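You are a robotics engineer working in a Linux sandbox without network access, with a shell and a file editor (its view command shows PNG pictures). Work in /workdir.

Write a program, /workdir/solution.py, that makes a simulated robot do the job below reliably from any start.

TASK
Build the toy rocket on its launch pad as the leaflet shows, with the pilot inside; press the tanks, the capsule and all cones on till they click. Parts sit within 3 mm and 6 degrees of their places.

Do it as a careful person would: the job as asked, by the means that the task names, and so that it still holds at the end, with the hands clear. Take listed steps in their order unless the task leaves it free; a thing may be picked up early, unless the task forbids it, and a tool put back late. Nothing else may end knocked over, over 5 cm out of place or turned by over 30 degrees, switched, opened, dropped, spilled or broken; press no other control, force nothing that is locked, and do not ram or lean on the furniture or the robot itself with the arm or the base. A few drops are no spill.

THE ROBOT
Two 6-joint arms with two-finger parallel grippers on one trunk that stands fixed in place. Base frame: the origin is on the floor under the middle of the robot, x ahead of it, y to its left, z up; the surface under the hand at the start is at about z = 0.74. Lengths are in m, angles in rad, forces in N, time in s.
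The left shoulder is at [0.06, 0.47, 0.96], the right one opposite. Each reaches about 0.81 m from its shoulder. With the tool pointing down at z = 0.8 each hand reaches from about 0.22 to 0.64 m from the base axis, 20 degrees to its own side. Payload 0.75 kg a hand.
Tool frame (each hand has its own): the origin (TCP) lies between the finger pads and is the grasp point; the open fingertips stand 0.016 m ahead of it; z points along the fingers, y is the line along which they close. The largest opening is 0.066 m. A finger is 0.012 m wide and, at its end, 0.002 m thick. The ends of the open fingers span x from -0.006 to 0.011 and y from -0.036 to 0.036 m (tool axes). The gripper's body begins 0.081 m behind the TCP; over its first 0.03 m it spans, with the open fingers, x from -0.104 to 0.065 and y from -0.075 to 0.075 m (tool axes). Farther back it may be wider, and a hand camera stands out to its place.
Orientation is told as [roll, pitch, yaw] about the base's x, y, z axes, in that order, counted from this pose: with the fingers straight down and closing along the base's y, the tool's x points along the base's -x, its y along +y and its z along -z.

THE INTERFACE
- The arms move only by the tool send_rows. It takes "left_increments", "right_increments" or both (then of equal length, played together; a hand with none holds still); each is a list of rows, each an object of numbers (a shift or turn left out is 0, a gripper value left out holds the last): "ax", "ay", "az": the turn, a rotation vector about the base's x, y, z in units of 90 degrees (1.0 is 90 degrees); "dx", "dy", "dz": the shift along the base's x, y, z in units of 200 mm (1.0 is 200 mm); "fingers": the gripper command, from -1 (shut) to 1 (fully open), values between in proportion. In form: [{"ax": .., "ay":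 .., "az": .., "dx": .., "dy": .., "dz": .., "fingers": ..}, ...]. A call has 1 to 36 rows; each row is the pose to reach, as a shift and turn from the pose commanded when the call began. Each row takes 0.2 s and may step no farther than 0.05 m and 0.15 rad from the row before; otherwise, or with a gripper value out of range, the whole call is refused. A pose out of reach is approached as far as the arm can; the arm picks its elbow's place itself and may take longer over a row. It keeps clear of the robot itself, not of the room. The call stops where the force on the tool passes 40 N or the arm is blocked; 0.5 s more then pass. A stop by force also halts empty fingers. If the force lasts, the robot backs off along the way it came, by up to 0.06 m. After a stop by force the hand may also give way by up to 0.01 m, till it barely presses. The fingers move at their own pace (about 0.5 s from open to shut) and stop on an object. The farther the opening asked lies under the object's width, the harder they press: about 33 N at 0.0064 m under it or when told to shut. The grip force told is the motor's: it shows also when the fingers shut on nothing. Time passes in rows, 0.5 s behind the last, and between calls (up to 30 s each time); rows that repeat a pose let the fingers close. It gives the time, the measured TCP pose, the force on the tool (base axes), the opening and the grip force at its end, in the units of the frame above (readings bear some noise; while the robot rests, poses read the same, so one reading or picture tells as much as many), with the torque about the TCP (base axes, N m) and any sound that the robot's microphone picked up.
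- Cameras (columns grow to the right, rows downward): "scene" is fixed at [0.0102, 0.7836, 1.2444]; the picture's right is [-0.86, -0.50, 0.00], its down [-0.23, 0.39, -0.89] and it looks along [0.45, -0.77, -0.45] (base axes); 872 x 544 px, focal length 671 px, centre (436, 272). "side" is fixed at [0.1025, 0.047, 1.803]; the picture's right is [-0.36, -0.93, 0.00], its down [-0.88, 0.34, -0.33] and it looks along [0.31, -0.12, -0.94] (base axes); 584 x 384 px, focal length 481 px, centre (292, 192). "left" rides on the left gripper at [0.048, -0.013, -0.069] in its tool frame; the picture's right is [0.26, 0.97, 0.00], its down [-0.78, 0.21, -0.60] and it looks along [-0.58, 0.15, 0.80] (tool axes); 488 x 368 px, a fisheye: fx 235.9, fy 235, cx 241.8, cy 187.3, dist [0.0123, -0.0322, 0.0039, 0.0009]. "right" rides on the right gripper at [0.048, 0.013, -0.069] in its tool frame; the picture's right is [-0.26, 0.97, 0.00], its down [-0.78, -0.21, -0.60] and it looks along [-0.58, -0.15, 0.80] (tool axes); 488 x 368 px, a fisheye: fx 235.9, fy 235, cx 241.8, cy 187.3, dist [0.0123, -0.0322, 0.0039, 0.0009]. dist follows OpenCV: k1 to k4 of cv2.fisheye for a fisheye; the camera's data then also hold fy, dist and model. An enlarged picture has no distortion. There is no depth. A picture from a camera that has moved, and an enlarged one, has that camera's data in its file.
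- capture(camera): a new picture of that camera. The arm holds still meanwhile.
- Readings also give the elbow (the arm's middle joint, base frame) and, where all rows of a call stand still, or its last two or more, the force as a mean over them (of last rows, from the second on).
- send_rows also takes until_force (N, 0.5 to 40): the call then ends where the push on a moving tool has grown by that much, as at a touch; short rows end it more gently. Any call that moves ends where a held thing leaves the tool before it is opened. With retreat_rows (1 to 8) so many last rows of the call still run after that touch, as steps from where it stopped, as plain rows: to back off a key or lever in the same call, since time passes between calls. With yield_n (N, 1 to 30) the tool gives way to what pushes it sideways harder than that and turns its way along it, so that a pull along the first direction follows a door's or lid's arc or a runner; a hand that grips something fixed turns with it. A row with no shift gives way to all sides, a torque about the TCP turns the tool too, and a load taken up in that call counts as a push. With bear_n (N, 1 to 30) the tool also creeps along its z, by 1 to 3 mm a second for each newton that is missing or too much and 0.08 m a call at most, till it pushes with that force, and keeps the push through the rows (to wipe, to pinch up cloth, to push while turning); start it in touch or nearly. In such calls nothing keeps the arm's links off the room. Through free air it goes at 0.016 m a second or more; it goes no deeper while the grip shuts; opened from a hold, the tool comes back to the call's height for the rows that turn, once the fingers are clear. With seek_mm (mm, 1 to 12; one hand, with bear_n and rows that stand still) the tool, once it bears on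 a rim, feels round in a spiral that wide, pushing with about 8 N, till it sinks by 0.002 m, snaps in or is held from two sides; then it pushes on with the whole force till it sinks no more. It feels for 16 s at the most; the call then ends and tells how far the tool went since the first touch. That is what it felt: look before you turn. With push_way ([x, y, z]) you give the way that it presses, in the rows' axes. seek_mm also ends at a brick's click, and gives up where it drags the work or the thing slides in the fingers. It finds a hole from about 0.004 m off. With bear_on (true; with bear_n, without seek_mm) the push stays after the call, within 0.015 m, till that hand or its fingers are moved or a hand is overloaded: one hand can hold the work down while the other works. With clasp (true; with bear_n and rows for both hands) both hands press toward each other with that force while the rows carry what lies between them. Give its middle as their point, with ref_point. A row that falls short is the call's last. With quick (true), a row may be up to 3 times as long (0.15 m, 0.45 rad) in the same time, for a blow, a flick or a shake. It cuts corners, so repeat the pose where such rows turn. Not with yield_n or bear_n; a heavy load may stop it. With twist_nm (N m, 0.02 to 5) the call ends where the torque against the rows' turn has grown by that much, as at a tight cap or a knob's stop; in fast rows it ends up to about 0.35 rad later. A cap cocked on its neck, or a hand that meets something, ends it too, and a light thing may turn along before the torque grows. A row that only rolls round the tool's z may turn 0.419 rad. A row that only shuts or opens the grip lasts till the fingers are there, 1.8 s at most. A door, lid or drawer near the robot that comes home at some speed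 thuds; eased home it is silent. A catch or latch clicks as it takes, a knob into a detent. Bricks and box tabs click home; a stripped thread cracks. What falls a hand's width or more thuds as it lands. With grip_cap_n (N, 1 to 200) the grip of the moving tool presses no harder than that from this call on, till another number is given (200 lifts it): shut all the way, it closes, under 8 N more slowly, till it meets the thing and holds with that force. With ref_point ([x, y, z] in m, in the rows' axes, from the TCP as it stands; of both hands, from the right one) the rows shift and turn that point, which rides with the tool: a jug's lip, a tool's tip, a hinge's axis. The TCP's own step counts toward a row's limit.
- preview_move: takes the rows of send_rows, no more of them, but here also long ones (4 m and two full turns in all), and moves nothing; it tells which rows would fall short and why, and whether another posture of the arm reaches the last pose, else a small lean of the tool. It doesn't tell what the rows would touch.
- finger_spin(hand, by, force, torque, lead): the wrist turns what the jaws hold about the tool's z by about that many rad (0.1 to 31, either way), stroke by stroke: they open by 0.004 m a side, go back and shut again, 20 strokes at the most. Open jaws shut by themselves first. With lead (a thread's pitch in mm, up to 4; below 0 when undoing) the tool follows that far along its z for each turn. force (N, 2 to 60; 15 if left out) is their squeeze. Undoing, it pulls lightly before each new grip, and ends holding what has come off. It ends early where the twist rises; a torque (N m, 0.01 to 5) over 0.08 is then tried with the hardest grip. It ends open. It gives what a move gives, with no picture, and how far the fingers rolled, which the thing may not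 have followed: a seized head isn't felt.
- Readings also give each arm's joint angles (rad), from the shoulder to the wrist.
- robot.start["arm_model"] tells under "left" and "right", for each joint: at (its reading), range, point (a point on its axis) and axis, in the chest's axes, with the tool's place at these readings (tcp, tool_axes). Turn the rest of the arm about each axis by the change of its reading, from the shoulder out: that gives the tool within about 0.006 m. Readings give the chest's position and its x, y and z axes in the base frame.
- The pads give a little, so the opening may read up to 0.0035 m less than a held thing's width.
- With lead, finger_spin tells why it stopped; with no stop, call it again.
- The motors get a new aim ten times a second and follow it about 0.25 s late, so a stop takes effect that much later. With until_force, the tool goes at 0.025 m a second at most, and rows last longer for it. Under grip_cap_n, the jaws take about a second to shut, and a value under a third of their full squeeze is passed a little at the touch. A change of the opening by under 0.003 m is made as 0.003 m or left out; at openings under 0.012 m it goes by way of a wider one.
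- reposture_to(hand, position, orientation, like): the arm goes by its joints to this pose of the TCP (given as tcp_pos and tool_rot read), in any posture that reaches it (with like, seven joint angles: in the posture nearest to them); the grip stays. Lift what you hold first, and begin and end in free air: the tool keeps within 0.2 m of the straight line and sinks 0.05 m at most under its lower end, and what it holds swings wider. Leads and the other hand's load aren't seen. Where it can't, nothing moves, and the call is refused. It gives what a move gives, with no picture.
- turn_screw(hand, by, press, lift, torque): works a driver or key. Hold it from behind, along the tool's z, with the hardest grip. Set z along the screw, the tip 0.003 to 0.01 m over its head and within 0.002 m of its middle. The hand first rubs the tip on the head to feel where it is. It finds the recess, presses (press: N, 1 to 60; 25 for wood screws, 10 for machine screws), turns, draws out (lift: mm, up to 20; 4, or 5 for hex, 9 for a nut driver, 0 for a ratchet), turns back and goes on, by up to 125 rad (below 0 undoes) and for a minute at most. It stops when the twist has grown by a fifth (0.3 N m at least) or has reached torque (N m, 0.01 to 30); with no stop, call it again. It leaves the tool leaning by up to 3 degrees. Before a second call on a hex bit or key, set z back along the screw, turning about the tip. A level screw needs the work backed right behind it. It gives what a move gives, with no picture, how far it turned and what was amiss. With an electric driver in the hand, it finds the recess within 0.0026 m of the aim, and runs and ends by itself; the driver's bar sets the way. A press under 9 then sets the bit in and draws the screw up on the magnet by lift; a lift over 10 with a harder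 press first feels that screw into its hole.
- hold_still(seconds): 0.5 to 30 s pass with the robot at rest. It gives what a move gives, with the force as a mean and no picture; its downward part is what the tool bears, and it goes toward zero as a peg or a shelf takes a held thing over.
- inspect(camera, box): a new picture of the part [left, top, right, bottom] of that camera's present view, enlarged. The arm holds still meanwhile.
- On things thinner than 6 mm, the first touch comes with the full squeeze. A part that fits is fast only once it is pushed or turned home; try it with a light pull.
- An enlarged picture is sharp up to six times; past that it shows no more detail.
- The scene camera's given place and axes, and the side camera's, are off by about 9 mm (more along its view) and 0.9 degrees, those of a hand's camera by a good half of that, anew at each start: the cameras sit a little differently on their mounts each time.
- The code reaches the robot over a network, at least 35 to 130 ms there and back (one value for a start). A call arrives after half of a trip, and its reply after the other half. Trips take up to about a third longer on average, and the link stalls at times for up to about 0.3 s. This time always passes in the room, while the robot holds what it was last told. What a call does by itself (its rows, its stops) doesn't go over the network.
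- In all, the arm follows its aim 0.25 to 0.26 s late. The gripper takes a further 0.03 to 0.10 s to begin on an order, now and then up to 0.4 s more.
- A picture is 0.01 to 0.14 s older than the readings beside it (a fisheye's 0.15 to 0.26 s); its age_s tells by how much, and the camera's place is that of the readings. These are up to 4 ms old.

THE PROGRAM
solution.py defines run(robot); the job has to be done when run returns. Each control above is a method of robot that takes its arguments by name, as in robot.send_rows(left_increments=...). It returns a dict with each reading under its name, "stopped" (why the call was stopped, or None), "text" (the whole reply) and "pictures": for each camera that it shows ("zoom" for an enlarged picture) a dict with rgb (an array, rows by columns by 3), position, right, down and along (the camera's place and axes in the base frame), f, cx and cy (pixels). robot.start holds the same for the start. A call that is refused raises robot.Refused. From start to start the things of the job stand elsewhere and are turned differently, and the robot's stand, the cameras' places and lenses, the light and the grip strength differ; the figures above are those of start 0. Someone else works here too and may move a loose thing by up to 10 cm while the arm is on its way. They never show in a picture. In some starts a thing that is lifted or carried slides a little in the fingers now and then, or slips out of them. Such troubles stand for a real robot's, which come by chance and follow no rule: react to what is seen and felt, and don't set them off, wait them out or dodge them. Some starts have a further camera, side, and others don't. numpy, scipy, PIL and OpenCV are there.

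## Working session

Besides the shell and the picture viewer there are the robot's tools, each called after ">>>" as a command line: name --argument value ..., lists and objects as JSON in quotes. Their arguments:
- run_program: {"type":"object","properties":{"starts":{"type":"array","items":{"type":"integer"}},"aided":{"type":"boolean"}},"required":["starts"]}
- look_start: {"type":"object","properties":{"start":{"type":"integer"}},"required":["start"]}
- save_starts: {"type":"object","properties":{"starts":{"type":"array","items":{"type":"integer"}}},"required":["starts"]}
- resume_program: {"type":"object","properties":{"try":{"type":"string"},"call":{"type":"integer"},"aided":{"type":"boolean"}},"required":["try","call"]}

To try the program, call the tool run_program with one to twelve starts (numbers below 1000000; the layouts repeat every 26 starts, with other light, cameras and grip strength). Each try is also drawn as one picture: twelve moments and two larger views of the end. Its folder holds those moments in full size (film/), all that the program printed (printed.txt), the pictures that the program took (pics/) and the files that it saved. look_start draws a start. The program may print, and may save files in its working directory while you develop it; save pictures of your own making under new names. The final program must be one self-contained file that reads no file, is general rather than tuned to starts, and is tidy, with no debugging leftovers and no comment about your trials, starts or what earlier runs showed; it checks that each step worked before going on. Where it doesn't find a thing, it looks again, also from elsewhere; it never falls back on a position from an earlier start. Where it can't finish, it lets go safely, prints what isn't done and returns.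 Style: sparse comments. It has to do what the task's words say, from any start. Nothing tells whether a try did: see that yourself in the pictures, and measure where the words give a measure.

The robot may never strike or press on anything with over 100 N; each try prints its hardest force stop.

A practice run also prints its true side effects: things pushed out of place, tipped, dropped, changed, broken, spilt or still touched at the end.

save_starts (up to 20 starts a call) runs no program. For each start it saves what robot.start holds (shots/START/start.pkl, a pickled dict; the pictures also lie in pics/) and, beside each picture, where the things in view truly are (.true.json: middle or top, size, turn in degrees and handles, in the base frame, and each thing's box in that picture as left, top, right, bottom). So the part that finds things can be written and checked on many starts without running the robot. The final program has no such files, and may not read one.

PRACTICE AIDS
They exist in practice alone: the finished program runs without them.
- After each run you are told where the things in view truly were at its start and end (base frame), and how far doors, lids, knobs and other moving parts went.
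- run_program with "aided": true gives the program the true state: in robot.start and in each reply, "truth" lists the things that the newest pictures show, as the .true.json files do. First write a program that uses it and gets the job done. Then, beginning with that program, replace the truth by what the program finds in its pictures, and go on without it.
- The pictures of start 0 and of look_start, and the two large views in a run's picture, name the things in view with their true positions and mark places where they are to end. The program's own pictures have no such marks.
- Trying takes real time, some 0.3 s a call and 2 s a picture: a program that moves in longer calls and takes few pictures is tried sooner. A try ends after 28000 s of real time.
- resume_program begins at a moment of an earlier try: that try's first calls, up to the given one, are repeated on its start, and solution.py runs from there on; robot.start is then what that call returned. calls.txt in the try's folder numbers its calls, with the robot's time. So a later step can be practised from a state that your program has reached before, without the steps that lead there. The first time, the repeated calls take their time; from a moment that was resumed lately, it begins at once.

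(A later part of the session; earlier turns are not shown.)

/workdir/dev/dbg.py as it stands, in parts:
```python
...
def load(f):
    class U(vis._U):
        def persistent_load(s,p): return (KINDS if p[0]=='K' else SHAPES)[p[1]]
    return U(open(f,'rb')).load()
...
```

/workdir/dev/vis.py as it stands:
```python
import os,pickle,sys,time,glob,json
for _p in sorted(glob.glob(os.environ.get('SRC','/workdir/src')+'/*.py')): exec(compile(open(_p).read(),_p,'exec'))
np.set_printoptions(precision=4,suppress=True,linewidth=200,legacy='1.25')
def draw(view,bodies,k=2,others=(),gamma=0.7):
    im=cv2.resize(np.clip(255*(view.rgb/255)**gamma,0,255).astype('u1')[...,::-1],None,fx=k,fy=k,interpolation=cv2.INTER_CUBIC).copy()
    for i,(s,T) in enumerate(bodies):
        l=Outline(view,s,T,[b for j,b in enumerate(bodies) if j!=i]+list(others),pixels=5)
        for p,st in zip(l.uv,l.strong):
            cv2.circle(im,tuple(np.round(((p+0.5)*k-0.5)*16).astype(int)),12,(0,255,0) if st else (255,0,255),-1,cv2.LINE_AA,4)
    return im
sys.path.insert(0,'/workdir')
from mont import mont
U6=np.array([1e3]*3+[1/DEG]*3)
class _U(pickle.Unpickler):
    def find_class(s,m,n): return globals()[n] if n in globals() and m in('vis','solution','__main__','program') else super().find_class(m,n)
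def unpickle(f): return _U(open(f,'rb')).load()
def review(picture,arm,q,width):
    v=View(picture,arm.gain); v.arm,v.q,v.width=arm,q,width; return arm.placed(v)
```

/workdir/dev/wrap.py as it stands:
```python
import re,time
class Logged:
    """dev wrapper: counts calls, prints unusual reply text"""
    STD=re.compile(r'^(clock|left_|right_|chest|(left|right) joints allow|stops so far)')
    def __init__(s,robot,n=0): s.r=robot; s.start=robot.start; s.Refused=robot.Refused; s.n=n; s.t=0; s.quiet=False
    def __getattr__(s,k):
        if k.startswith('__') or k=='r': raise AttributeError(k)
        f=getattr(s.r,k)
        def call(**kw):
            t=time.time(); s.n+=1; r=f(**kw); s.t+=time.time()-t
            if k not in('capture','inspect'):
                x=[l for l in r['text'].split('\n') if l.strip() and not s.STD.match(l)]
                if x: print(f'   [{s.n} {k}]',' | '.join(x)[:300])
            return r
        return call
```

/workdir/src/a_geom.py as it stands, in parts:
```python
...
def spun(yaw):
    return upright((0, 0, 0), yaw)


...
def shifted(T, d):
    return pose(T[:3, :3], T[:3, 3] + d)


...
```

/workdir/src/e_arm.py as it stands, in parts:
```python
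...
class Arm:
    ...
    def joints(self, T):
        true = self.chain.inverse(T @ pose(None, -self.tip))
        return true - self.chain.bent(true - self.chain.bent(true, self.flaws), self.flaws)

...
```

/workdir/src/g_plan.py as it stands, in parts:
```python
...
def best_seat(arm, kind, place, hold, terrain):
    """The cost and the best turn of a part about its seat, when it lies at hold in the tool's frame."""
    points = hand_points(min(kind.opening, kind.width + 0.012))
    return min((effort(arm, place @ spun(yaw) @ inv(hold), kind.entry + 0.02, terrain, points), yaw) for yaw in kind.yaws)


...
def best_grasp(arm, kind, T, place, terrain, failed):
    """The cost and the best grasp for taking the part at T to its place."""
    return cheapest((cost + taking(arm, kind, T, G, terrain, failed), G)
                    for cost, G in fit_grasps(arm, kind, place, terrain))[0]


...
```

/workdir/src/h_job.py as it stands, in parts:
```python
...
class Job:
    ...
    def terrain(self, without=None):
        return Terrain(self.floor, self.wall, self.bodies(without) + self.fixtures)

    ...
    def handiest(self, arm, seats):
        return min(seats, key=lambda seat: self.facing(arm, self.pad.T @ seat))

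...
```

```bash
cd /workdir; cat src/g_plan.py
```

```text
# ---------------------------------------------------------------- planning

ALL_ROUND = np.arange(24) * 15 * DEG
HOLDER = Shape(slab([(-2, 0), (-2, 20), (9, 20), (9, 0)], 7, GREY), slab([(23, 0), (23, 12), (43, 12), (43, 0)], 8, GREY))


class Kind:
    """How a kind of part is found, held and put on. Lengths are given in mm."""

    def __init__(self, name, side, colour, grip, width, entry=0, click=False, drop=3, turns=0, ways=ALL_ROUND,
                 stances=1, falls=(90, 180), across=(0, 1, 0)):
        self.name, self.side, self.colour, self.shape = name, side, colour, SHAPES[name]
        self.grip, self.width, self.entry, self.drop = np.array(grip) * MM, width * MM, entry * MM, drop * MM
        self.frame = pose(swing((0, 1, 0), across), self.grip)
        self.opening = min(OPEN, self.width + 0.022)
        self.top = self.shape.corners[:, 2].max()
        self.over = max(self.top - self.grip[2], 0.012)
        self.click, self.round, self.ways = click, not turns, ways
        self.yaws = np.arange(turns) * 2 * np.pi / turns if turns else ALL_ROUND
        self.stances = [spun(k * 2 * np.pi / max(turns, 1) / stances) for k in range(stances)]
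        self.fallen = [resting(self.shape, about_z(a) @ rot([b * DEG, 0, 0])) for a in ALL_ROUND[::2] for b in falls]

    def grasp(self, tilt, way):
        """The tool's pose in the part's frame."""
        return self.frame @ pointing((0, 0, 0), tilt, way) @ pose(None, -FINGERTIP)

    def reach(self, T, G):
        """The tool's pose for the grasp G of a part at T, with the fingertips kept off what it lies on."""
        floor = min(corners(self.shape, T)[:, 2].min(), TABLE + 0.008)
        depth = floor - apply(T @ G, hand_points(self.opening))[:, 2].min()
        return shifted(T @ G, np.clip(depth, 0, 0.005) * UP)

    def grasps(self):
        """The grasps by which the part can be put on, in rows of equal tilt."""
        tilts = np.arange(-28, 36 if self.name == "fin" else 50, 7) * DEG
        return [(tilt, [self.grasp(tilt, way) for way in self.ways]) for tilt in tilts]


def fan(middles, half):
    return np.array([m + d for m in middles for d in range(-half, half + 1, 15)]) * DEG


KINDS = {kind.name: kind for kind in (
    Kind("pad", None, YELLOW, (0, 0, 47), 16, 0, turns=2, ways=fan((0, 90, 180, 270), 0)),
    Kind("bell", "left", BLACK, (0, 0, 17), 34, 41),
    Kind("tail", "left", WHITE, (0, 0, 24), 52, 21, turns=4, ways=fan((0, 90, 180, 270), 15), stances=3),
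    Kind("fin", "right", RED, (17, 0, 43), 4, 40, drop=27, turns=1, ways=fan((180,), 0), stances=12, falls=(90, -90)),
    Kind("fuel", "left", ORANGE, (0, 0, 22), 52, 10, True),
    Kind("booster", "right", WHITE, (0, 0, 114), 12, 14),
    Kind("yoke", "right", BLACK, (0, 0, 4), 52, 16, turns=2, ways=fan((0, 180), 30), stances=12, falls=(0,)),
    Kind("cone", "right", RED, (0, 0, 11), 26, 9, True),
    Kind("oxygen", "left", WHITE, (0, 0, 17), 52, 10, True),
    Kind("adapter", "left", BLACK, (0, 0, 10.5), 52, 10, True),
    Kind("capsule", "left", BLUE, (0, 0, 13), 38, 10, True),
    Kind("pilot", "left", GREEN, (0, 0, 28), 15, 20, drop=5),
    Kind("nose", "left", RED, (0, 0, 10.5), 38, 19, True))}
ROUND_POST = Kind("pad", None, YELLOW, (0, 0, 30), 22, 0, turns=2)
TAIL_ON_PAD = Kind("pad", None, YELLOW, (0, 0, 68), 52, 0, turns=2, ways=fan((0, 90, 180, 270), 15))
TAIL_ON_PAD.over = 0.022
SPARE_HOLDS = {
    "fin": [Kind("fin", None, RED, (34, 0, 17), 4, ways=(0, np.pi)),
            Kind("fin", None, RED, (29, 0, 22.6), 23, ways=(0, np.pi), across=(0.755, 0, 0.656))],
    "booster": [Kind("booster", None, WHITE, (0, 0, 55), 26)],
    "pilot": [Kind("pilot", None, GREEN, (0, 0, 7), 15)]}
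KINDS["yoke"].stances = [raised(T, 0.015) for T in KINDS["yoke"].stances]


def seat(z, x=0.0, yaw=0.0):
    return spun(yaw * DEG) @ pose(None, (x * MM, 0, z * MM))


# The leaflet's steps, each with its seats in the pad's frame.
STEPS = [("bell", [seat(16)]), ("tail", [seat(36)]), ("fin", [seat(18, 17, a) for a in (45, 135, 225, 315)]),
         ("fuel", [seat(80)]), ("booster", [seat(16, 41), seat(16, -41)]), ("yoke", [seat(120)]),
         ("cone", [seat(126, 41), seat(126, -41)]), ("oxygen", [seat(126)]), ("adapter", [seat(158)]),
         ("capsule", [seat(178)]), ("pilot", [seat(192)]), ("nose", [seat(204)])]


def disc(radius):
    n = int(round(radius / Survey.STEP))
    return (np.hypot(*np.mgrid[-n:n + 1, -n:n + 1]) <= n + 0.3).astype(np.uint8)


@functools.cache
def hand_points(width):
    """Points on the outside of the fingers, the camera and the gripper's body, in the tool's frame."""
    tips = [(x, side * (width / MM / 2 + y), z) for z in (16, 8, -2, -14, -28, -42, -56) for side in (-1, 1)
            for x in np.linspace(-2 - 0.34 * (16 - z), 9 + 0.2 * (16 - z), 3) for y in (1, min(2 + 0.43 * (16 - z), 25))]
    body = [(x, y, -81) for x in np.linspace(-104, 65, 13) for y in np.linspace(-75, 75, 11)]
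    back = [(x, y, z) for x, y, _ in body if x in (-104, 65) or abs(y) == 75 for z in (-111, -150)]
    camera = [(x, y, -64) for x in (35, 48, 61) for y in (-26, -13, 0, 13, 26)]
    return np.array(tips + body + back + camera) * MM


class Terrain:
    """A height map of the table with these (shape, pose) bodies on it."""

    MARGINS = ((0, 0, 12), (3, 0, 5), (6, 1, 2), (12, 3, 0.7), (21, 6, 0.3))

    def __init__(self, floor, wall, bodies):
        self.height, self.wall = floor.astype(np.float32), wall
        for shape, T in bodies:
            i, j = Survey.index(corners(shape, T))
            box = np.s_[i.min():i.max() + 1, j.min():j.max() + 1]
            eye = T[:3, 3] + 5 * UP
            P = Survey.point(*np.mgrid[box], T[2, 3])
            rays = unit(P.reshape(-1, 3) - eye)
            z = eye[2] + rays[:, 2] * cast([(shape, shifted(T, -eye))], rays)[0]
            self.height[box] = np.maximum(self.height[box], z.reshape(P.shape[:2]))
        self.grown = [(cv2.dilate(self.height, disc(r * MM)) + up * MM, weight) for r, up, weight in self.MARGINS]

    def crowding(self, P):
        """The cost of having these points so near to things."""
        at = Survey.index(P)
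        cost = sum(weight * norm(np.clip((height[at] - P[:, 2]) / 0.005, 0, 1)) for height, weight in self.grown)
        return cost + (max(self.wall + 0.04 - P[:, 1].min(), 0) / 0.005) ** 2

    def highest(self, a, b, radius):
        """The highest point within radius of the line from a to b."""
        band = np.zeros(Survey.SIZE, np.uint8)
        ends = [tuple(int(k) for k in Survey.index(p)[::-1]) for p in (a, b)]
        cv2.line(band, *ends, 1, int(2 * radius / Survey.STEP))
        return float(self.height[band > 0].max())


def strain(arm, T, wall):
    """The cost of a tool pose near full stretch, the shoulder or a joint's end, or with the elbow near the wall."""
    chain, q = arm.chain, arm.joints(T)
    spare = np.minimum(q - chain.limits[:, 0], chain.limits[:, 1] - q).min()
    span = norm(T[:3, 3] - chain.hand * T[:3, 2] - chain.shoulder)
    elbow = chain.shoulder + chain.upper * np.sin(q[1] + chain.crook) * level(q[0] + arm.flaws[0])
    excess = [(span - 0.54) / 0.015, (0.235 - span) / 0.01, (35 * DEG - q[4]) / (7 * DEG), (0.35 - spare) / 0.06,
              (0.082 - np.hypot(max(0.25 - elbow[0], 0), elbow[1] - wall)) / 0.0025]
    return norm(np.maximum(excess, 0)) ** 2 + 0.25 * (q[3] ** 2 + q[5] ** 2)


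def effort(arm, T, rise, terrain, points):
    """The cost of working at the tool pose T and from rise above it."""
    return max(strain(arm, S, terrain.wall) for S in (T, shifted(T, rise * UP))) + terrain.crowding(apply(T, points))


def best_seat(arm, kind, place, hold, terrain):
    """The cost and the best turn of a part about its seat, when it lies at hold in the tool's frame."""
    points = hand_points(min(kind.opening, kind.width + 0.012))
    return min((effort(arm, place @ spun(yaw) @ inv(hold), kind.entry + 0.02, terrain, points), yaw) for yaw in kind.yaws)


def fit_grasps(arm, kind, place, terrain):
    """Each usual grasp with the cost of putting the part on its place by it."""
    for tilt, row in kind.grasps():
        putting = None
        for G in row:
            if putting is None or not kind.round:
                putting = best_seat(arm, kind, place, inv(G), terrain)[0]
            yield 1.5 * putting + min(((tilt - 20 * DEG) / (15 * DEG)) ** 2, 4), G


def taking(arm, by, T, G, terrain, failed):
    """The cost of taking the part at T by this hold and grasp; more if it is like those that failed."""
    alike = sum(norm(gap(G, other)[3:]) < 0.2 for other in failed)
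    return effort(arm, by.reach(T, G), 0.05, terrain, hand_points(by.opening)) + 2 * alike


def cheapest(options, count=1):
    return sorted(options, key=lambda option: option[0])[:count]


def best_grasp(arm, kind, T, place, terrain, failed):
    """The cost and the best grasp for taking the part at T to its place."""
    return cheapest((cost + taking(arm, kind, T, G, terrain, failed), G)
                    for cost, G in fit_grasps(arm, kind, place, terrain))[0]


def clashes(by, S, kind, grasps):
    """For each of a part's usual grasps, the cost of its nearness to a hand that has the part by the grasp S."""
    giver, points = cKDTree(apply(S, hand_points(by.width))), hand_points(kind.opening)
    room = 0.008 + 0.2 * (FINGERTIP[2] - points[:, 2])
    return [10 * norm(np.clip(1 - giver.query(apply(G, points))[0] / room, 0, 1)) for G in grasps]


def best_spare(arm, kind, holds, T, terrain, failed):
    """The cost, hold and grasp for taking a fallen part such that the other hand can take it over."""
    usual = [kind.grasp(28 * DEG, way) for way in kind.ways]
    options = [(taking(arm, by, T, S, terrain, failed), by, S) for by in holds for way in by.ways
               for S in (by.grasp(tilt, way) for tilt in ALL_ROUND) if (T @ S)[2, 2] < -0.6]
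    return cheapest((cost + min(clashes(by, S, kind, usual)), by, S) for cost, by, S in cheapest(options, 24))[0]


def best_meeting(giver, taker, part, place, terrain):
    """The taker's grasp and the part's pose for passing it from hand to hand."""
    S, points = inv(part.hold), hand_points(OPEN)
    costs, grasps = zip(*fit_grasps(taker, part.kind, place, terrain))
    grasps = cheapest(zip(np.add(costs, clashes(part.by, S, part.kind, grasps)), grasps), 8)
    tools = [pointing([x, y * taker.sign, z], tilt * DEG, yaw) for x, y in ((0.33, 0.05), (0.4, 0.1), (0.33, 0.15))
             for z in (0.92, 1.0, 1.08) for tilt in (-15, 5, 25, 45) for yaw in ALL_ROUND]
    tools = cheapest(((effort(taker, T, 0.08, terrain, points) + 10 * T[2, 3], T) for T in tools), 250)
    return cheapest((first + second + effort(giver, T @ inv(G) @ S, -0.03, terrain, points), G, T @ inv(G))
                    for first, G in grasps for second, T in tools)[0][1:]
```

```bash
cd /workdir; for s in 9 19 13; do echo == $s; grep -n -B14 -A8 -m1 "out of reach" runs/033_start$s/log.txt | cut -c1-220; done
```

```text
== 9
110-       0.73 0.54 [ 0.1  0.4 12.6  0.1  0.2  0.4] [ 2.2 -1.4  2.2]
111-     enter
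112-       0.72 0.53 [-0.2  0.1  4.4  0.1  0.2  0.4] [ 1.5 -1.   2.7]
113-     down
114-       0.71 0.52 [ 0.1 -0.6  1.6  0.1  0.2  0.5] [ 2.3 -2.5  5.9]
115-     push 10 [ 4.7 -5.1 14.5]
116-     push 16 [ 0.2  1.  18.9]
117-   [248 send_rows] heard: snap
118-     push 22 [ 5.5 -6.5 24.8]
119-     check [-0.  -0.   0.5  0.1 -0.2 -0. ] 0.53 0.79
120-== fuel call 254 cpu 67 wall 610 mem 256
121-     sight booster 0.75 [ 3.2  0.5  0.9 -0.1  0.2 -0. ]
122-     sight booster 0.75 [ 0.5 -0.1 -0.9  0.   0.   0. ]
123-     width 10.3 of 12
124:   [262 send_rows] right hand out of reach, approached as far as the arm can: row 15 (row 15: joint 5 at its end (1 is at the shoulder); short by 0.02 m and 0.07 rad)
125-Trouble: the right arm does not get there.
126-   [265 send_rows] right hand out of reach, approached as far as the arm can: row 1 (row 1: joint 5 at its end (1 is at the shoulder); short by 0.015 m and 0.017 rad)
127-Trouble: the right arm does not get there.
128-   [268 send_rows] right hand out of reach, approached as far as the arm can: row 1 (row 1: joint 5 at its end (1 is at the shoulder); short by 0.02 m and 0.017 rad)
129-Trouble: the right arm does not get there.
130-   [271 send_rows] right hand out of reach, approached as far as the arm can: row 1 (row 1: joint 5 at its end (1 is at the shoulder); short by 0.008 m and 0.0 rad)
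131-Trouble: the right arm does not get there.
132-   [274 send_rows] right hand out of reach, approached as far as the arm can: row 1 (row 1: joint 5 at its end (1 is at the shoulder); short by 0.01 m and 0.0 rad)
== 19
146-       0.74 0.47 [-0.9 -0.8 16.6 -0.  -0.1 -0.9] [ 2.3 -0.9  2. ]
147-       0.73 0.47 [-0.3 -0.3 15.3  0.1 -0.   0.4] [ 1.5 -2.3  2.1]
148-     enter
149-       0.71 0.48 [0.3 0.3 3.1 0.1 0.  1.3] [ 1.9 -0.8  1.6]
150-     down
151-       0.72 0.50 [ 0.2 -0.2  1.1 -0.2  0.2  1.6] [0.7 0.4 6.6]
152-     push 10 [ 0.1  2.3 14.4]
153-   [334 send_rows] heard: snap
154-     push 16 [ 4.2 -5.  17.9]
155-     check [ 0.1 -0.   1.5  0.5 -0.  -0. ] 0.52 0.80
156-== fuel call 340 cpu 106 wall 916 mem 252
157-     sight booster 0.76 [ 2.5  0.   2.7  0.1 -0.2 -0. ]
158-     sight booster 0.75 [ 0.3 -0.2 -0.2  0.  -0.   0. ]
159-     width 10.6 of 12
160:   [348 send_rows] right hand out of reach, approached as far as the arm can: row 13 (row 13: joint 5 at its end (1 is at the shoulder); short by 0.017 m and 0.07 rad)
161-Trouble: the right arm does not get there.
162-   [351 send_rows] right hand out of reach, approached as far as the arm can: row 1 (row 1: joint 5 at its end (1 is at the shoulder); short by 0.004 m and 0.0 rad)
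163-Trouble: the right arm does not get there.
164-   [354 send_rows] right hand out of reach, approached as far as the arm can: row 1 (row 1: joint 5 at its end (1 is at the shoulder); short by 0.009 m and 0.0 rad)
165-Trouble: the right arm does not get there.
166-   [357 send_rows] right hand out of reach, approached as far as the arm can: row 1 (row 1: joint 5 at its end (1 is at the shoulder); short by 0.01 m and 0.0 rad)
167-Trouble: the right arm does not get there.
168-   [360 send_rows] right hand out of reach, approached as far as the arm can: row 1 (row 1: joint 5 at its end (1 is at the shoulder); short by 0.013 m and 0.0 rad)
== 13
120-     enter
121-       0.76 0.49 [ 0.2  0.1  3.6 -0.6  0.3 -0.3] [ 1.4 -1.8  2.9]
122-     down
123-       0.74 0.50 [ 0.7  0.4  1.3 -0.5  0.2 -0.1] [ 1.7 -1.4  7. ]
124-     push 10 [ 2.7 -3.4 15.6]
125-     push 16 [ 1.4 -0.9 18.8]
126-   [283 send_rows] heard: snap
127-     push 22 [ 2.1 -3.2 24.7]
128-     check [-0.4 -0.3  1.3  0.1 -0.2 -0. ] 0.53 0.81
129-== fuel call 289 cpu 68 wall 663 mem 255
130-     sight booster 0.77 [ 4.6 -1.1 -1.1 -0.2  0.4 -0. ]
131-     sight booster 0.76 [ 0.1 -0.  -0.3 -0.   0.1 -0. ]
132-     sight booster 0.76 [ 0.   0.1 -0.3  0.  -0.  -0. ]
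133-     width 10.4 of 12
134:   [299 send_rows] right hand out of reach, approached as far as the arm can: row 14 (row 14: joint 5 at its end (1 is at the shoulder); short by 0.01 m and 0.035 rad)
135-Trouble: the right arm does not get there.
136-       0.76 0.65 [ -2.2  -9.9 139.3   1.1  -0.9   0.3] [-0.9  0.3  1.3]
137-       0.72 0.61 [-4.8 -7.7 30.7  0.6  0.1 -0.2] [1.6 2.1 2.5]
138-       0.71 0.60 [-0.2 -0.8 18.9 -0.1 -0.3 -0.1] [0.6 0.8 1.6]
139-       0.70 0.60 [-0.2 -0.4 18.4 -0.2  0.   0.1] [0.9 1.9 2.3]
140-     enter
141-       0.66 0.59 [-0.3 -0.4  8.  -0.2 -0.  -0. ] [1.2 1.  3. ]
142-     down
```

```bash
cd /workdir; ls runs/033_start9; sed -n 255,282p runs/033_start9/calls.txt | cut -c1-300; diff dev/src_031/e_arm.py src/e_arm.py; diff dev/src_031/g_plan.py src/g_plan.py | head -150
```

```text
calls.txt
ck_125.pkl
ck_153.pkl
ck_200.pkl
ck_227.pkl
ck_254.pkl
ck_37.pkl
ck_48.pkl
ck_75.pkl
ck_99.pkl
film
film.png
lag.txt
log.txt
ov
pics
printed.txt
solution.py
255 443.1 s send_rows
256 448.1 s send_rows
257 448.2 s inspect
258 450.5 s send_rows
259 450.6 s inspect
260 451.7 s send_rows
261 453.3 s send_rows
262 456.9 s send_rows
263 457.7 s send_rows
264 458.5 s reposture_to
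265 459.3 s send_rows
266 460.1 s send_rows
267 460.9 s reposture_to
268 461.7 s send_rows
269 462.5 s send_rows
270 463.3 s reposture_to
271 464.1 s send_rows
272 464.9 s send_rows
273 465.7 s reposture_to
274 466.6 s send_rows
275 467.4 s send_rows
276 468.1 s reposture_to
277 469.0 s send_rows
119a120,122
>     def hand(self):
>         return fingers(self.width), self.tool()
> 
12c12,13
<     def __init__(self, name, side, colour, grip, width, entry, click=False, drop=3, turns=0, ways=ALL_ROUND, stances=1):
---
>     def __init__(self, name, side, colour, grip, width, entry=0, click=False, drop=3, turns=0, ways=ALL_ROUND,
>                  stances=1, falls=(90, 180), across=(0, 1, 0)):
14,15c15,16
<         self.grip, self.width, self.entry, self.click = np.array(grip) * MM, width * MM, entry * MM, click
<         self.drop = drop * MM
---
>         self.grip, self.width, self.entry, self.drop = np.array(grip) * MM, width * MM, entry * MM, drop * MM
>         self.frame = pose(swing((0, 1, 0), across), self.grip)
18c19,20
<         self.round, self.ways = not turns, ways
---
>         self.over = max(self.top - self.grip[2], 0.012)
>         self.click, self.round, self.ways = click, not turns, ways
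20a23
>         self.fallen = [resting(self.shape, about_z(a) @ rot([b * DEG, 0, 0])) for a in ALL_ROUND[::2] for b in falls]
24c27,38
<         return pointing(self.grip, tilt, way) @ pose(None, -FINGERTIP)
---
>         return self.frame @ pointing((0, 0, 0), tilt, way) @ pose(None, -FINGERTIP)
> 
>     def reach(self, T, G):
>         """The tool's pose for the grasp G of a part at T, with the fingertips kept off what it lies on."""
>         floor = min(corners(self.shape, T)[:, 2].min(), TABLE + 0.008)
>         depth = floor - apply(T @ G, hand_points(self.opening))[:, 2].min()
>         return shifted(T @ G, np.clip(depth, 0, 0.005) * UP)
> 
>     def grasps(self):
>         """The grasps by which the part can be put on, in rows of equal tilt."""
>         tilts = np.arange(-28, 36 if self.name == "fin" else 50, 7) * DEG
>         return [(tilt, [self.grasp(tilt, way) for way in self.ways]) for tilt in tilts]
35c49
<     Kind("fin", "right", RED, (17, 0, 43), 4, 40, drop=27, turns=1, ways=fan((180,), 0), stances=12),
---
>     Kind("fin", "right", RED, (17, 0, 43), 4, 40, drop=27, turns=1, ways=fan((180,), 0), stances=12, falls=(90, -90)),
38c52
<     Kind("yoke", "right", BLACK, (0, 0, 4), 52, 16, turns=2, ways=fan((0, 180), 30), stances=12),
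---
>     Kind("yoke", "right", BLACK, (0, 0, 4), 52, 16, turns=2, ways=fan((0, 180), 30), stances=12, falls=(0,)),
47c61,66
< TAIL_ON_PAD.top = 0.09
---
> TAIL_ON_PAD.over = 0.022
> SPARE_HOLDS = {
>     "fin": [Kind("fin", None, RED, (34, 0, 17), 4, ways=(0, np.pi)),
>             Kind("fin", None, RED, (29, 0, 22.6), 23, ways=(0, np.pi), across=(0.755, 0, 0.656))],
>     "booster": [Kind("booster", None, WHITE, (0, 0, 55), 26)],
>     "pilot": [Kind("pilot", None, GREEN, (0, 0, 7), 15)]}
66a86
> @functools.cache
72c92
<     back = [(65, y, z) for y in np.linspace(-75, 75, 11) for z in (-111, -150)]
---
>     back = [(x, y, z) for x, y, _ in body if x in (-104, 65) or abs(y) == 75 for z in (-111, -150)]
130,133c150,152
< def best_grasp(arm, kind, T, place, terrain, failed=()):
<     """The cost and the best grasp for taking the part at T to its place, if possible unlike those that failed."""
<     points, options = hand_points(kind.opening), []
<     for tilt in np.arange(-28, 36 if kind.name == "fin" else 50, 7) * DEG:
---
> def fit_grasps(arm, kind, place, terrain):
>     """Each usual grasp with the cost of putting the part on its place by it."""
>     for tilt, row in kind.grasps():
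135,136c154
<         for way in kind.ways:
<             G = kind.grasp(tilt, way)
---
>         for G in row:
139,143c157,200
<             slant = ((tilt - 20 * DEG) / (15 * DEG)) ** 2
<             cost = effort(arm, T @ G, 0.05, terrain, points) + 1.5 * putting + min(slant, 4)
<             cost += 2 * sum(norm(gap(G, other)[3:]) < 0.2 for other in failed)
<             options.append((cost, G))
<     return min(options, key=lambda o: o[0])
---
>             yield 1.5 * putting + min(((tilt - 20 * DEG) / (15 * DEG)) ** 2, 4), G
> 
> 
> def taking(arm, by, T, G, terrain, failed):
>     """The cost of taking the part at T by this hold and grasp; more if it is like those that failed."""
>     alike = sum(norm(gap(G, other)[3:]) < 0.2 for other in failed)
>     return effort(arm, by.reach(T, G), 0.05, terrain, hand_points(by.opening)) + 2 * alike
> 
> 
> def cheapest(options, count=1):
>     return sorted(options, key=lambda option: option[0])[:count]
> 
> 
> def best_grasp(arm, kind, T, place, terrain, failed):
>     """The cost and the best grasp for taking the part at T to its place."""
>     return cheapest((cost + taking(arm, kind, T, G, terrain, failed), G)
>                     for cost, G in fit_grasps(arm, kind, place, terrain))[0]
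> 
> 
> def clashes(by, S, kind, grasps):
>     """For each of a part's usual grasps, the cost of its nearness to a hand that has the part by the grasp S."""
>     giver, points = cKDTree(apply(S, hand_points(by.width))), hand_points(kind.opening)
>     room = 0.008 + 0.2 * (FINGERTIP[2] - points[:, 2])
>     return [10 * norm(np.clip(1 - giver.query(apply(G, points))[0] / room, 0, 1)) for G in grasps]
> 
> 
> def best_spare(arm, kind, holds, T, terrain, failed):
>     """The cost, hold and grasp for taking a fallen part such that the other hand can take it over."""
>     usual = [kind.grasp(28 * DEG, way) for way in kind.ways]
>     options = [(taking(arm, by, T, S, terrain, failed), by, S) for by in holds for way in by.ways
>                for S in (by.grasp(tilt, way) for tilt in ALL_ROUND) if (T @ S)[2, 2] < -0.6]
>     return cheapest((cost + min(clashes(by, S, kind, usual)), by, S) for cost, by, S in cheapest(options, 24))[0]
> 
> 
> def best_meeting(giver, taker, part, place, terrain):
>     """The taker's grasp and the part's pose for passing it from hand to hand."""
>     S, points = inv(part.hold), hand_points(OPEN)
>     costs, grasps = zip(*fit_grasps(taker, part.kind, place, terrain))
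>     grasps = cheapest(zip(np.add(costs, clashes(part.by, S, part.kind, grasps)), grasps), 8)
>     tools = [pointing([x, y * taker.sign, z], tilt * DEG, yaw) for x, y in ((0.33, 0.05), (0.4, 0.1), (0.33, 0.15))
>              for z in (0.92, 1.0, 1.08) for tilt in (-15, 5, 25, 45) for yaw in ALL_ROUND]
>     tools = cheapest(((effort(taker, T, 0.08, terrain, points) + 10 * T[2, 3], T) for T in tools), 250)
>     return cheapest((first + second + effort(giver, T @ inv(G) @ S, -0.03, terrain, points), G, T @ inv(G))
>                     for first, G in grasps for second, T in tools)[0][1:]
```

```bash
cd /workdir; cat dev/main_drop.py; cat dev/drop.json; cat dev/main.py
```

```text
import sys; sys.path.insert(0,'/workdir/dev')
from dbg import *
# dev harness: lets chosen parts fall once, to practise the recovery
CFG=json.load(open('/workdir/dev/drop.json'))
def run(robot):
    out=sys.stdout; sys.stdout=open('log.txt','w',buffering=1)
    job,fresh=begin(robot); end='ALL DONE'
    rng=np.random.default_rng(int(abs(robot.start['left_tcp_pos'][0])*1e4)+CFG['seed'])
    drops=[list(d) for d in CFG['drops'] if rng.random()<d[2]]
    print('drops',drops)
    _pick=Job.pick
    def pick(self,kind,seats):
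        part=_pick(self,kind,seats); arm=part.arm
        d=next((d for d in drops if d[0]==kind.name),None)
        if d is None or part.awkward or lean(part.T)>.4: return part
        drops.remove(d)
        if d[1]=='here':
            arm.move(turned(arm.tool(),arm.tool()[:3,1]*rng.uniform(-.3,.3),FINGERTIP))
        else:
            room=cv2.erode(((self.free|(self.floor>TABLE))&(self.terrain().height<=TABLE+.007)).astype(np.uint8),disc(.05 if kind.name!='booster' else .08))>0
            spots=Survey.grid(TABLE)[room]; spot=spots[np.linalg.norm(spots[:,:2]-[rng.uniform(.35,.55),arm.sign*rng.uniform(.15,.4)],axis=1).argmin()]
            yaw=heading(spot-arm.chain.shoulder)+rng.uniform(-1.2,1.2)
            T=pointing(spot,0,yaw)@part.hold
            tilt=np.arcsin(T[:3,2]@level(yaw))
            G=max((pointing(spot,t,yaw) for t in (-.6,.9)),key=lambda G:lean(G@part.hold)) if kind.name!='fin' else pose(rot(level(yaw)*rng.choice([-.5,.5]))@pointing(spot,.3,yaw)[:3,:3],spot)
            G=shifted(G,(TABLE+.03-corners(part.shape,G@part.hold)[:,2].min())*UP)
            arm.move(*self.over(arm,G,part),G)
        arm.grip(OPEN); arm.rise(.05); print('DROPPED',d,part.T[:3,3],(arm.tool()@part.hold)[:3,3])
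        raise Trouble('dropped on purpose')
    Job.pick=pick
    try:
        job.persist(job.explore)
        print(job.pad.T[:3,3],heading(job.pad.T[:3,0])/DEG,(np.array(job.marks[0].misses())*1e3).round(1))
        print([(p.kind.name,(p.T[:2,3]*1e3).round().astype(int).tolist()) for p in job.loose])
        save(job,'explored')
        job.persist(job.move_pad,job.station(),np.pi); print(job.pad.T[:3,3],heading(job.pad.T[:3,0])/DEG); save(job,'pad')
        todo=[(KINDS[n],ss) for n,ss in STEPS for s in ss][:CFG['steps']]
        for kind,s in todo:
            job.persist(job.add,kind,s); save(job,kind.name)
        job.persist(job.leave)
    except Exception: end=traceback.format_exc(); print(end); end=end[-120:]
    flush(); sys.stdout=out
    print(len(job.built),'built;',sum(l.startswith('Trouble') for l in open('log.txt')),'troubles;',end)
_bm=vis.best_meeting
def bm(giver,taker,part,place,terrain):
    G,T=_bm(giver,taker,part,place,terrain); S=inv(part.hold)
    print('     meeting',T[:3,3],round(lean(T)/DEG),'clash',clashes(part.by,S,part.kind,[G]),(giver.joints(T@S)/DEG).round(),(taker.joints(T@G)/DEG).round()); return G,T
vis.best_meeting=bm
{"seed":1,"steps":17,"drops":[["fin","flat",0.5],["booster","flat",0.4],["booster","here",0.3],["cone","flat",0.4],["pilot","flat",0.5],["nose","flat",0.3],["yoke","here",0.3],["fuel","here",0.3],["tail","here",0.3],["adapter","here",0.3],["capsule","here",0.3],["oxygen","here",0.3]]}
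import sys; sys.path.insert(0,'/workdir/dev')
from dbg import *
def run(robot):
    out=sys.stdout; sys.stdout=open('log.txt','w',buffering=1)
    job,fresh=begin(robot); end='ALL DONE'
    try:
        if fresh:
            job.persist(job.explore)
            print(job.pad.T[:3,3],heading(job.pad.T[:3,0])/DEG,(np.array(job.marks[0].misses())*1e3).round(1))
            print([(p.kind.name,(p.T[:2,3]*1e3).round().astype(int).tolist()) for p in job.loose])
            save(job,'explored')
        if not job.built:
            job.persist(job.move_pad,job.station(),np.pi); print(job.pad.T[:3,3],heading(job.pad.T[:3,0])/DEG); save(job,'pad')
        todo=[(KINDS[n],ss) for n,ss in STEPS for s in ss][len(job.built):]
        for kind,s in todo:
            job.persist(job.add,kind,s); save(job,kind.name)
        job.persist(job.leave)
    except Exception: end=traceback.format_exc(); print(end); end=end[-120:]
    flush(); sys.stdout=out
    print(len(job.built),'built;',sum(l.startswith('Trouble') for l in open('log.txt')),'troubles;',end)
_bg=vis.best_grasp
def bg(arm,kind,T,place,terrain,failed=()):
    c,G=_bg(arm,kind,T,place,terrain,failed)
    if c>12 or G[2,0]>0: print(f'     plan {kind.name} {c:.1f} tilt {-np.arcsin(G[2,0])/DEG:.0f} q {(arm.joints(T@G)/DEG).round()}')
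    return c,G
vis.best_grasp=bg
```

```bash
cd /workdir; cat dev/dbg.py; cat dev/t_spare.py | head -30
```

```text
"""dev only: logging hooks and checkpoints"""
import vis
from vis import *
from wrap import Logged
import traceback,resource
ST={'robot':None,'k':0,'ov':True,'last':{}}
_fit=vis.fit
def fit_(view,shape,T,stiffness,others=(),reaches=(16,8,4,3),start=None):
    f=_fit(view,shape,T,stiffness,others,reaches,start); f.shape=shape; f.others=others
    L=view.__dict__.setdefault('fits',{}); key=id(shape)
    if key not in L or f.score>L[key].score-0.03 or len(reaches)==2: L[key]=f
    return f
vis.fit=fit_
_look=Arm.look
def flush():
    v=ST.pop('view',None)
    if v is None or not getattr(v,'fits',None) or not ST['ov']: return
    fs=list(v.fits.values()); v.fits={}
    im=draw(v,[(f.shape,v.C@f.T) for f in fs],k=1.5,others=[(v.hand[0],v.C@v.hand[1])])
    cv2.putText(im,f"{v.n} "+' '.join(f'{f.score:.2f}' for f in fs),(5,20),0,0.7,(0,255,255),2)
    os.makedirs('ov',exist_ok=True); cv2.imwrite(f'ov/{v.n:04d}.jpg',im)
    pickle.dump((v.picture|{'rgb':None},v.pose,v.hand[1],v.width,v.arm.gain,[(next((k for k,s in SHAPES.items() if s is f.shape),'rocket'),f.T) for f in fs],[(k.name,T) for k,T in ST['job'].built]),open(f'ov/{v.n:04d}.pkl','wb'))
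def look(self,*a,**k):
    flush(); v=_look(self,*a,**k); v.n=self.robot.n; ST['view']=v; return v
Arm.look=look
def save(job,tag):
    robot=ST['robot']; flush()
    keep=[(a.robot,a.lens.colours,a.lens.rgb) for a in job.arms.values()]
    for a in job.arms.values(): a.robot=a.lens.colours=a.lens.rgb=None
    class P(pickle.Pickler):
        def persistent_id(s,o):
            if isinstance(o,Kind): return ('K',o.name)
            if isinstance(o,Shape):
                for k,v in SHAPES.items():
                    if v is o: return ('S',k)
    P(open(f'ck_{robot.n}.pkl','wb')).dump(job)
    for a,k in zip(job.arms.values(),keep): a.robot,a.lens.colours,a.lens.rgb=k
    print(f'== {tag} call {robot.n} cpu {time.process_time():.0f} wall {time.time()-ST["t0"]:.0f} mem {resource.getrusage(0).ru_maxrss>>10}',flush=True)
def load(f):
    class U(vis._U):
        def persistent_load(s,p): return (KINDS if p[0]=='K' else SHAPES)[p[1]]
    return U(open(f,'rb')).load()
def begin(robot):
    ST['t0']=time.time()
    if 'arm_model' in robot.start and robot.start['clock']==0:
        robot=Logged(robot); job=Job(robot); fresh=True
    else:
        fs=[f for f in glob.glob('/workdir/runs/*/ck_*.pkl') if os.path.getmtime(f)>time.time()-12*3600]
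        want=open('/workdir/dev/resume.txt').read().split()
        f=f'/workdir/runs/{want[0]}/ck_{want[1]}.pkl'
        robot=Logged(robot,int(want[1])); job=load(f); fresh=False
        for a in job.arms.values(): a.robot=robot
    ST['robot']=robot; ST['job']=job
    return job,fresh
def reload_view(run,n):
    pic,P,tool,w,gain,fits,built=unpickle(f'/workdir/runs/{run}/ov/{n:04d}.pkl')
    if True:
        fs=sorted(glob.glob(f'/workdir/runs/{run}/pics/*.json'),key=lambda f:norm(np.array(json.load(open(f))['position'])-pic['position'])+abs(json.load(open(f))['f']-pic['f'])); f=[fs[0][:-4]+'png']
    pic['rgb']=cv2.imread(f[0])[...,::-1].copy(); v=View(pic,gain); v.pose=P; v.C=inv(P); v.hand=(fingers(w),tool); v.width=w
    rocket=Shape(Placed(SHAPES['pad'],np.eye(4)),*(Placed(SHAPES[k],T) for k,T in built))
    return v,dict(fits),rocket

def pack(v): return (v.picture,v.arm.gain,v.pose,v.hand[1],v.width,v.arm.side)
def unpack(p):
    pic,g,P,tool,w,side=p; v=View(pic,g); v.pose=P; v.C=inv(P); v.hand=(fingers(w),tool); v.width=w; v.side=side; return v
_play=Arm.play
def play(self,qs,*a,**k):
    q0=self.q; a0=self.aim
    try: _play(self,qs,*a,**k)
    finally:
        with open('lag.txt','a') as f: print(self.robot.n,self.sign,*np.r_[q0,(qs[-3] if len(qs)>2 else a0),self.aim,self.q,self.force,self.width].round(5),file=f)
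Arm.play=play
from t_fall import *
for run in ('030_start44','029_start17'):
    job,arm,vs=case(run)
    kind=KINDS['fin']; job.loose=[p for p in job.loose if p.kind is not kind]
    for p in job.loose: p.side=p.kind.side
    for k in job.built[2:]: pass
    job.built=job.built[:2]+[(kind,s) for s in dict(STEPS)['fin'][:3]]
    t=time.time(); job.search(arm,vs,[kind],True); part=job.loose[-1]; print(time.time()-t,part.kind.name,part.middle())
    job.pad.T=job.pad.T@spun(heading(job.other(arm).chain.shoulder-job.pad.T[:3,3])-heading((job.pad.T@dict(STEPS)["fin"][3])[:3,0])); ter=job.terrain(part)
    for by in SPARE_HOLDS['fin']:
        t=time.time(); c,by,S=best_spare(arm,kind,[by],part.T,ter,[]); print(by.width,round(c,1),round(taking(arm,by,part.T,S,ter,[]),1),(part.T@S)[:3,2],S[:3,2],(arm.joints(part.T@S)/DEG).round(),time.time()-t)
        part.by,part.hold=by,inv(S); taker=job.other(arm); seat=dict(STEPS)["fin"][3]
        t=time.time(); G,T=best_meeting(arm,taker,part,job.pad.T@seat,job.terrain()); pts=hand_points(OPEN)
        print('   meet',round(time.time()-t),T[:3,3],round(lean(T)/DEG),'clash',clashes(by,S,kind,[G]),'G',G[:3,2],'giver',(T@S)[:3,2],(arm.joints(T@S)/DEG).round(),round(effort(arm,T@S,-.03,ter,pts),1),'taker',(T@G)[:3,2],(taker.joints(T@G)/DEG).round(),round(effort(taker,T@G,.08,ter,pts),1))
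        part.hold=None
    print(job.spare_hold(part))
```

```bash
cd /workdir/dev; cat > t_reg.py <<'EOF'
from dbg import *
for run,ck in (('033_start9',254),('033_start19',340),('033_start13',289)):
    job=load(f'/workdir/runs/{run}/ck_{ck}.pkl'); arm=job.arms['right']; kind=KINDS['booster']; seats=dict(STEPS)['booster']
    place=job.pad.T@job.handiest(arm,seats)
    for p in job.loose:
        if p.kind is kind:
            c,G=best_grasp(arm,kind,p.T,place,job.terrain(p),[])
            print(run,p.T[:3,3].round(3),round(c,1),'tilt',round(-np.arcsin(G[2,0])/DEG),[(arm.joints(shifted(p.T@G,z*UP))/DEG).round().tolist() for z in (0,.1,.18)])
            c,yaw=best_seat(arm,kind,place,inv(G),job.terrain())
            print('    seat',round(c,1),[(arm.joints(shifted(place@spun(yaw)@G,z*UP))/DEG).round().tolist() for z in (0,.1,.18)])
print(arm.chain.limits/DEG)
EOF
python t_reg.py; tail -25 ../runs/033_start8/log.txt | cut -c1-200; tail -3 ../runs/033_start9/lag.txt
```

```text
033_start9 [ 0.634 -0.396  0.747] 1.5 tilt 21 [[8.0, 36.0, 75.0, -4.0, 50.0, 8.0], [8.0, 31.0, 64.0, -4.0, 66.0, 7.0], [8.0, 32.0, 47.0, -3.0, 82.0, 6.0]]
    seat 1.0 [[56.0, 36.0, 74.0, -21.0, 64.0, 66.0], [56.0, 32.0, 62.0, -19.0, 79.0, 60.0], [56.0, 34.0, 42.0, -19.0, 95.0, 55.0]]
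033_start9 [ 0.616 -0.197  0.746] 2.0 tilt 28 [[25.0, 40.0, 70.0, 3.0, 44.0, -9.0], [25.0, 36.0, 59.0, 2.0, 60.0, -8.0], [25.0, 38.0, 40.0, 2.0, 77.0, -7.0]]
    seat 1.1 [[48.0, 27.0, 92.0, 6.0, 36.0, -15.0], [48.0, 20.0, 82.0, 4.0, 52.0, -12.0], [48.0, 19.0, 69.0, 4.0, 67.0, -11.0]]
033_start19 [ 0.598 -0.216  0.744] 1.4 tilt 21 [[25.0, 40.0, 69.0, 1.0, 51.0, -11.0], [25.0, 35.0, 57.0, 1.0, 68.0, -10.0], [25.0, 38.0, 37.0, 0.0, 85.0, -10.0]]
    seat 0.9 [[44.0, 38.0, 70.0, 21.0, 72.0, -96.0], [44.0, 34.0, 58.0, 20.0, 87.0, -90.0], [44.0, 37.0, 38.0, 20.0, 103.0, -84.0]]
033_start19 [ 0.596 -0.417  0.745] 1.3 tilt 14 [[7.0, 34.0, 78.0, -3.0, 55.0, 3.0], [7.0, 28.0, 68.0, -3.0, 72.0, 2.0], [7.0, 29.0, 51.0, -3.0, 87.0, 2.0]]
    seat 0.7 [[46.0, 38.0, 68.0, 13.0, 73.0, -90.0], [46.0, 35.0, 55.0, 13.0, 89.0, -86.0], [46.0, 38.0, 34.0, 13.0, 106.0, -82.0]]
033_start13 [ 0.548 -0.394  0.745] 1.4 tilt 21 [[7.0, 21.0, 101.0, 5.0, 37.0, -7.0], [7.0, 14.0, 92.0, 4.0, 54.0, -6.0], [7.0, 11.0, 79.0, 4.0, 68.0, -5.0]]
    seat 0.9 [[57.0, 37.0, 73.0, -18.0, 60.0, 67.0], [57.0, 32.0, 61.0, -16.0, 75.0, 61.0], [57.0, 35.0, 41.0, -16.0, 92.0, 56.0]]
033_start13 [ 0.567 -0.194  0.746] 1.4 tilt 21 [[27.0, 35.0, 77.0, 2.0, 47.0, -0.0], [27.0, 30.0, 66.0, 2.0, 63.0, 0.0], [27.0, 31.0, 49.0, 2.0, 79.0, 0.0]]
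    seat 0.9 [[57.0, 37.0, 73.0, -18.0, 60.0, 67.0], [57.0, 32.0, 61.0, -16.0, 75.0, 61.0], [57.0, 35.0, 41.0, -16.0, 92.0, 56.0]]
[[-175.0002  175.0002]
 [-103.9999   70.    ]
 [   2.0002  178.0002]
 [-175.0002  175.0002]
 [-105.0002  125.9997]
 [-175.0002  175.0002]]
                                                                        ~~~~~~~~~~^^^^^^^^^^^^^
  File "/workdir/src/h_job.py", line 554, in fetch
    part = self.held() or self.pick(kind, seats)
                          ~~~~~~~~~^^^^^^^^^^^^^
  File "solution.py", line 13, in pick
    part=_pick(self,kind,seats); arm=part.arm
  File "/workdir/src/h_job.py", line 540, in pick
    part = min(self.known(kind), key=lambda p: plan(p)[0] + 30 * lean(p.T) if norm(gap(p.T, self.pad.T)[:2]) > 0.06 else 0)
               ~~~~~~~~~~^^^^^^
  File "/workdir/src/h_job.py", line 215, in known
    self.search(arm, self.tour(self.use(arm), self.origin)[0], kinds, True)
                     ~~~~~~~~~^^^^^^^^^^^^^^^^^^^^^^^^^^^^
  File "/workdir/src/h_job.py", line 80, in tour
    arm.move(*self.over(arm, T), width=OPEN)
    ~~~~~~~~^^^^^^^^^^^^^^^^^^^^^^^^^^^^^^^^
  File "/workdir/src/e_arm.py", line 180, in move
    self.play(self.route(poses), width)
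    ~~~~~~~~~^^^^^^^^^^^^^^^^^^^^^^^^^^
  File "/workdir/dev/dbg.py", line 69, in play
    try: _play(self,qs,*a,**k)
         ~~~~~^^^^^^^^^^^^^^^^
  File "/workdir/src/e_arm.py", line 155, in play
    raise Trouble(f"the {self.side} arm {reply['stopped'] or 'does not get there'}")
vis.Trouble: the left arm does not get there

274 -1 0.50145 0.75166 0.72816 0.36474 2.19188 0.68839 0.95965 0.54232 0.93279 -0.32463 1.51194 0.99716 0.50257 0.75099 0.73261 0.36323 2.19781 0.6871 0.50257 0.75099 0.73261 0.36323 2.19781 0.6871 6.0 3.5 1.2 0.0103
275 -1 0.50257 0.75099 0.73261 0.36323 2.19781 0.6871 0.50257 0.75099 0.73261 0.36323 2.19781 0.6871 0.50257 0.75099 0.73261 0.36323 2.19781 0.6871 0.50166 0.75014 0.73667 0.36539 2.19673 0.68821 8.6 3.8 1.5 0.0103
277 -1 0.50187 0.74977 0.74941 0.3577 2.18586 0.68525 0.95965 0.54232 0.93279 -0.32463 1.51194 0.99716 0.50196 0.74809 0.75754 0.35956 2.18415 0.68753 0.50196 0.74809 0.75754 0.35956 2.18415 0.68753 3.1 2.4 1.3 0.0103
```

```bash
cd /workdir; awk '$1>=254 && $1<=263' runs/033_start9/lag.txt | python -c "
import sys,numpy as np
for l in sys.stdin:
    v=np.array(l.split(),float); print(int(v[0]),int(v[1]),*[np.degrees(v[2+6*i:8+6*i]).round().astype(int).tolist() for i in range(4)])
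"; grep -n "Trouble\|DROPPED\|out of reach" runs/033_start8/log.txt | cut -c1-220 | head -20; cat dev/wrap.py
```

```text
255 1 [-58, 25, 90, 0, 36, 0] [-35, -20, 117, 6, 75, -36] [-35, -20, 117, 6, 75, -36] [-35, -19, 117, 6, 75, -36]
256 -1 [34, -20, 118, -6, 77, 32] [8, 33, 72, -4, 56, 8] [8, 33, 72, -4, 55, 8] [8, 34, 72, -4, 56, 8]
258 -1 [8, 34, 72, -4, 56, 8] [8, 36, 74, -5, 51, 8] [8, 36, 74, -4, 51, 8] [8, 37, 74, -5, 51, 8]
260 -1 [8, 37, 74, -5, 51, 8] [8, 36, 74, -4, 51, 8] [8, 36, 74, -4, 51, 8] [8, 37, 74, -5, 50, 8]
261 -1 [8, 37, 74, -5, 50, 8] [8, 33, 71, -4, 54, 7] [8, 32, 70, -4, 56, 7] [8, 35, 70, -4, 56, 7]
262 -1 [8, 35, 70, -4, 56, 7] [31, 57, 38, 21, 115, 37] [29, 41, 41, 21, 125, 39] [29, 41, 41, 21, 125, 39]
263 -1 [29, 41, 41, 21, 125, 39] [29, 41, 41, 21, 125, 39] [29, 41, 41, 21, 125, 39] [29, 41, 41, 21, 125, 39]
51:DROPPED ['fin', 'flat', 0.5] [ 0.5129 -0.1635  0.7457] [ 0.4984 -0.4034  0.813 ]
52:Trouble: dropped on purpose.
279:DROPPED ['oxygen', 'here', 0.3] [0.6131 0.4013 0.745 ] [0.6087 0.4061 0.811 ]
280:Trouble: dropped on purpose.
290:Trouble: the oxygen is not where it was.
344:DROPPED ['pilot', 'flat', 0.5] [0.6015 0.209  0.7442] [0.4046 0.2759 0.8231]
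345:Trouble: dropped on purpose.
346:   [684 send_rows] left hand out of reach, approached as far as the arm can: row 6 (row 6: joint 5 at its end (1 is at the shoulder); short by 0.018 m and 0.0 rad)
347:Trouble: the left arm does not get there.
348:   [687 send_rows] left hand out of reach, approached as far as the arm can: row 1 (row 1: joint 5 at its end (1 is at the shoulder); short by 0.014 m and 0.0 rad)
349:Trouble: the left arm does not get there.
350:   [690 send_rows] left hand out of reach, approached as far as the arm can: row 1 (row 1: joint 5 at its end (1 is at the shoulder); short by 0.017 m and 0.0 rad)
351:Trouble: the left arm does not get there.
352:   [693 send_rows] left hand out of reach, approached as far as the arm can: row 1 (row 1: joint 5 at its end (1 is at the shoulder); short by 0.019 m and 0.0 rad)
353:Trouble: the left arm does not get there.
354:   [696 send_rows] left hand out of reach, approached as far as the arm can: row 1 (row 1: joint 5 at its end (1 is at the shoulder); short by 0.022 m and 0.0 rad)
355:Trouble: the left arm does not get there.
388:    raise Trouble(f"the {self.side} arm {reply['stopped'] or 'does not get there'}")
389:vis.Trouble: the left arm does not get there
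import re,time
class Logged:
    """dev wrapper: counts calls, prints unusual reply text"""
    STD=re.compile(r'^(clock|left_|right_|chest|(left|right) joints allow|stops so far)')
    def __init__(s,robot,n=0): s.r=robot; s.start=robot.start; s.Refused=robot.Refused; s.n=n; s.t=0; s.quiet=False
    def __getattr__(s,k):
        if k.startswith('__') or k=='r': raise AttributeError(k)
        f=getattr(s.r,k)
        def call(**kw):
            t=time.time(); s.n+=1; r=f(**kw); s.t+=time.time()-t
            if k not in('capture','inspect'):
                x=[l for l in r['text'].split('\n') if l.strip() and not s.STD.match(l)]
                if x: print(f'   [{s.n} {k}]',' | '.join(x)[:300])
            return r
        return call
```

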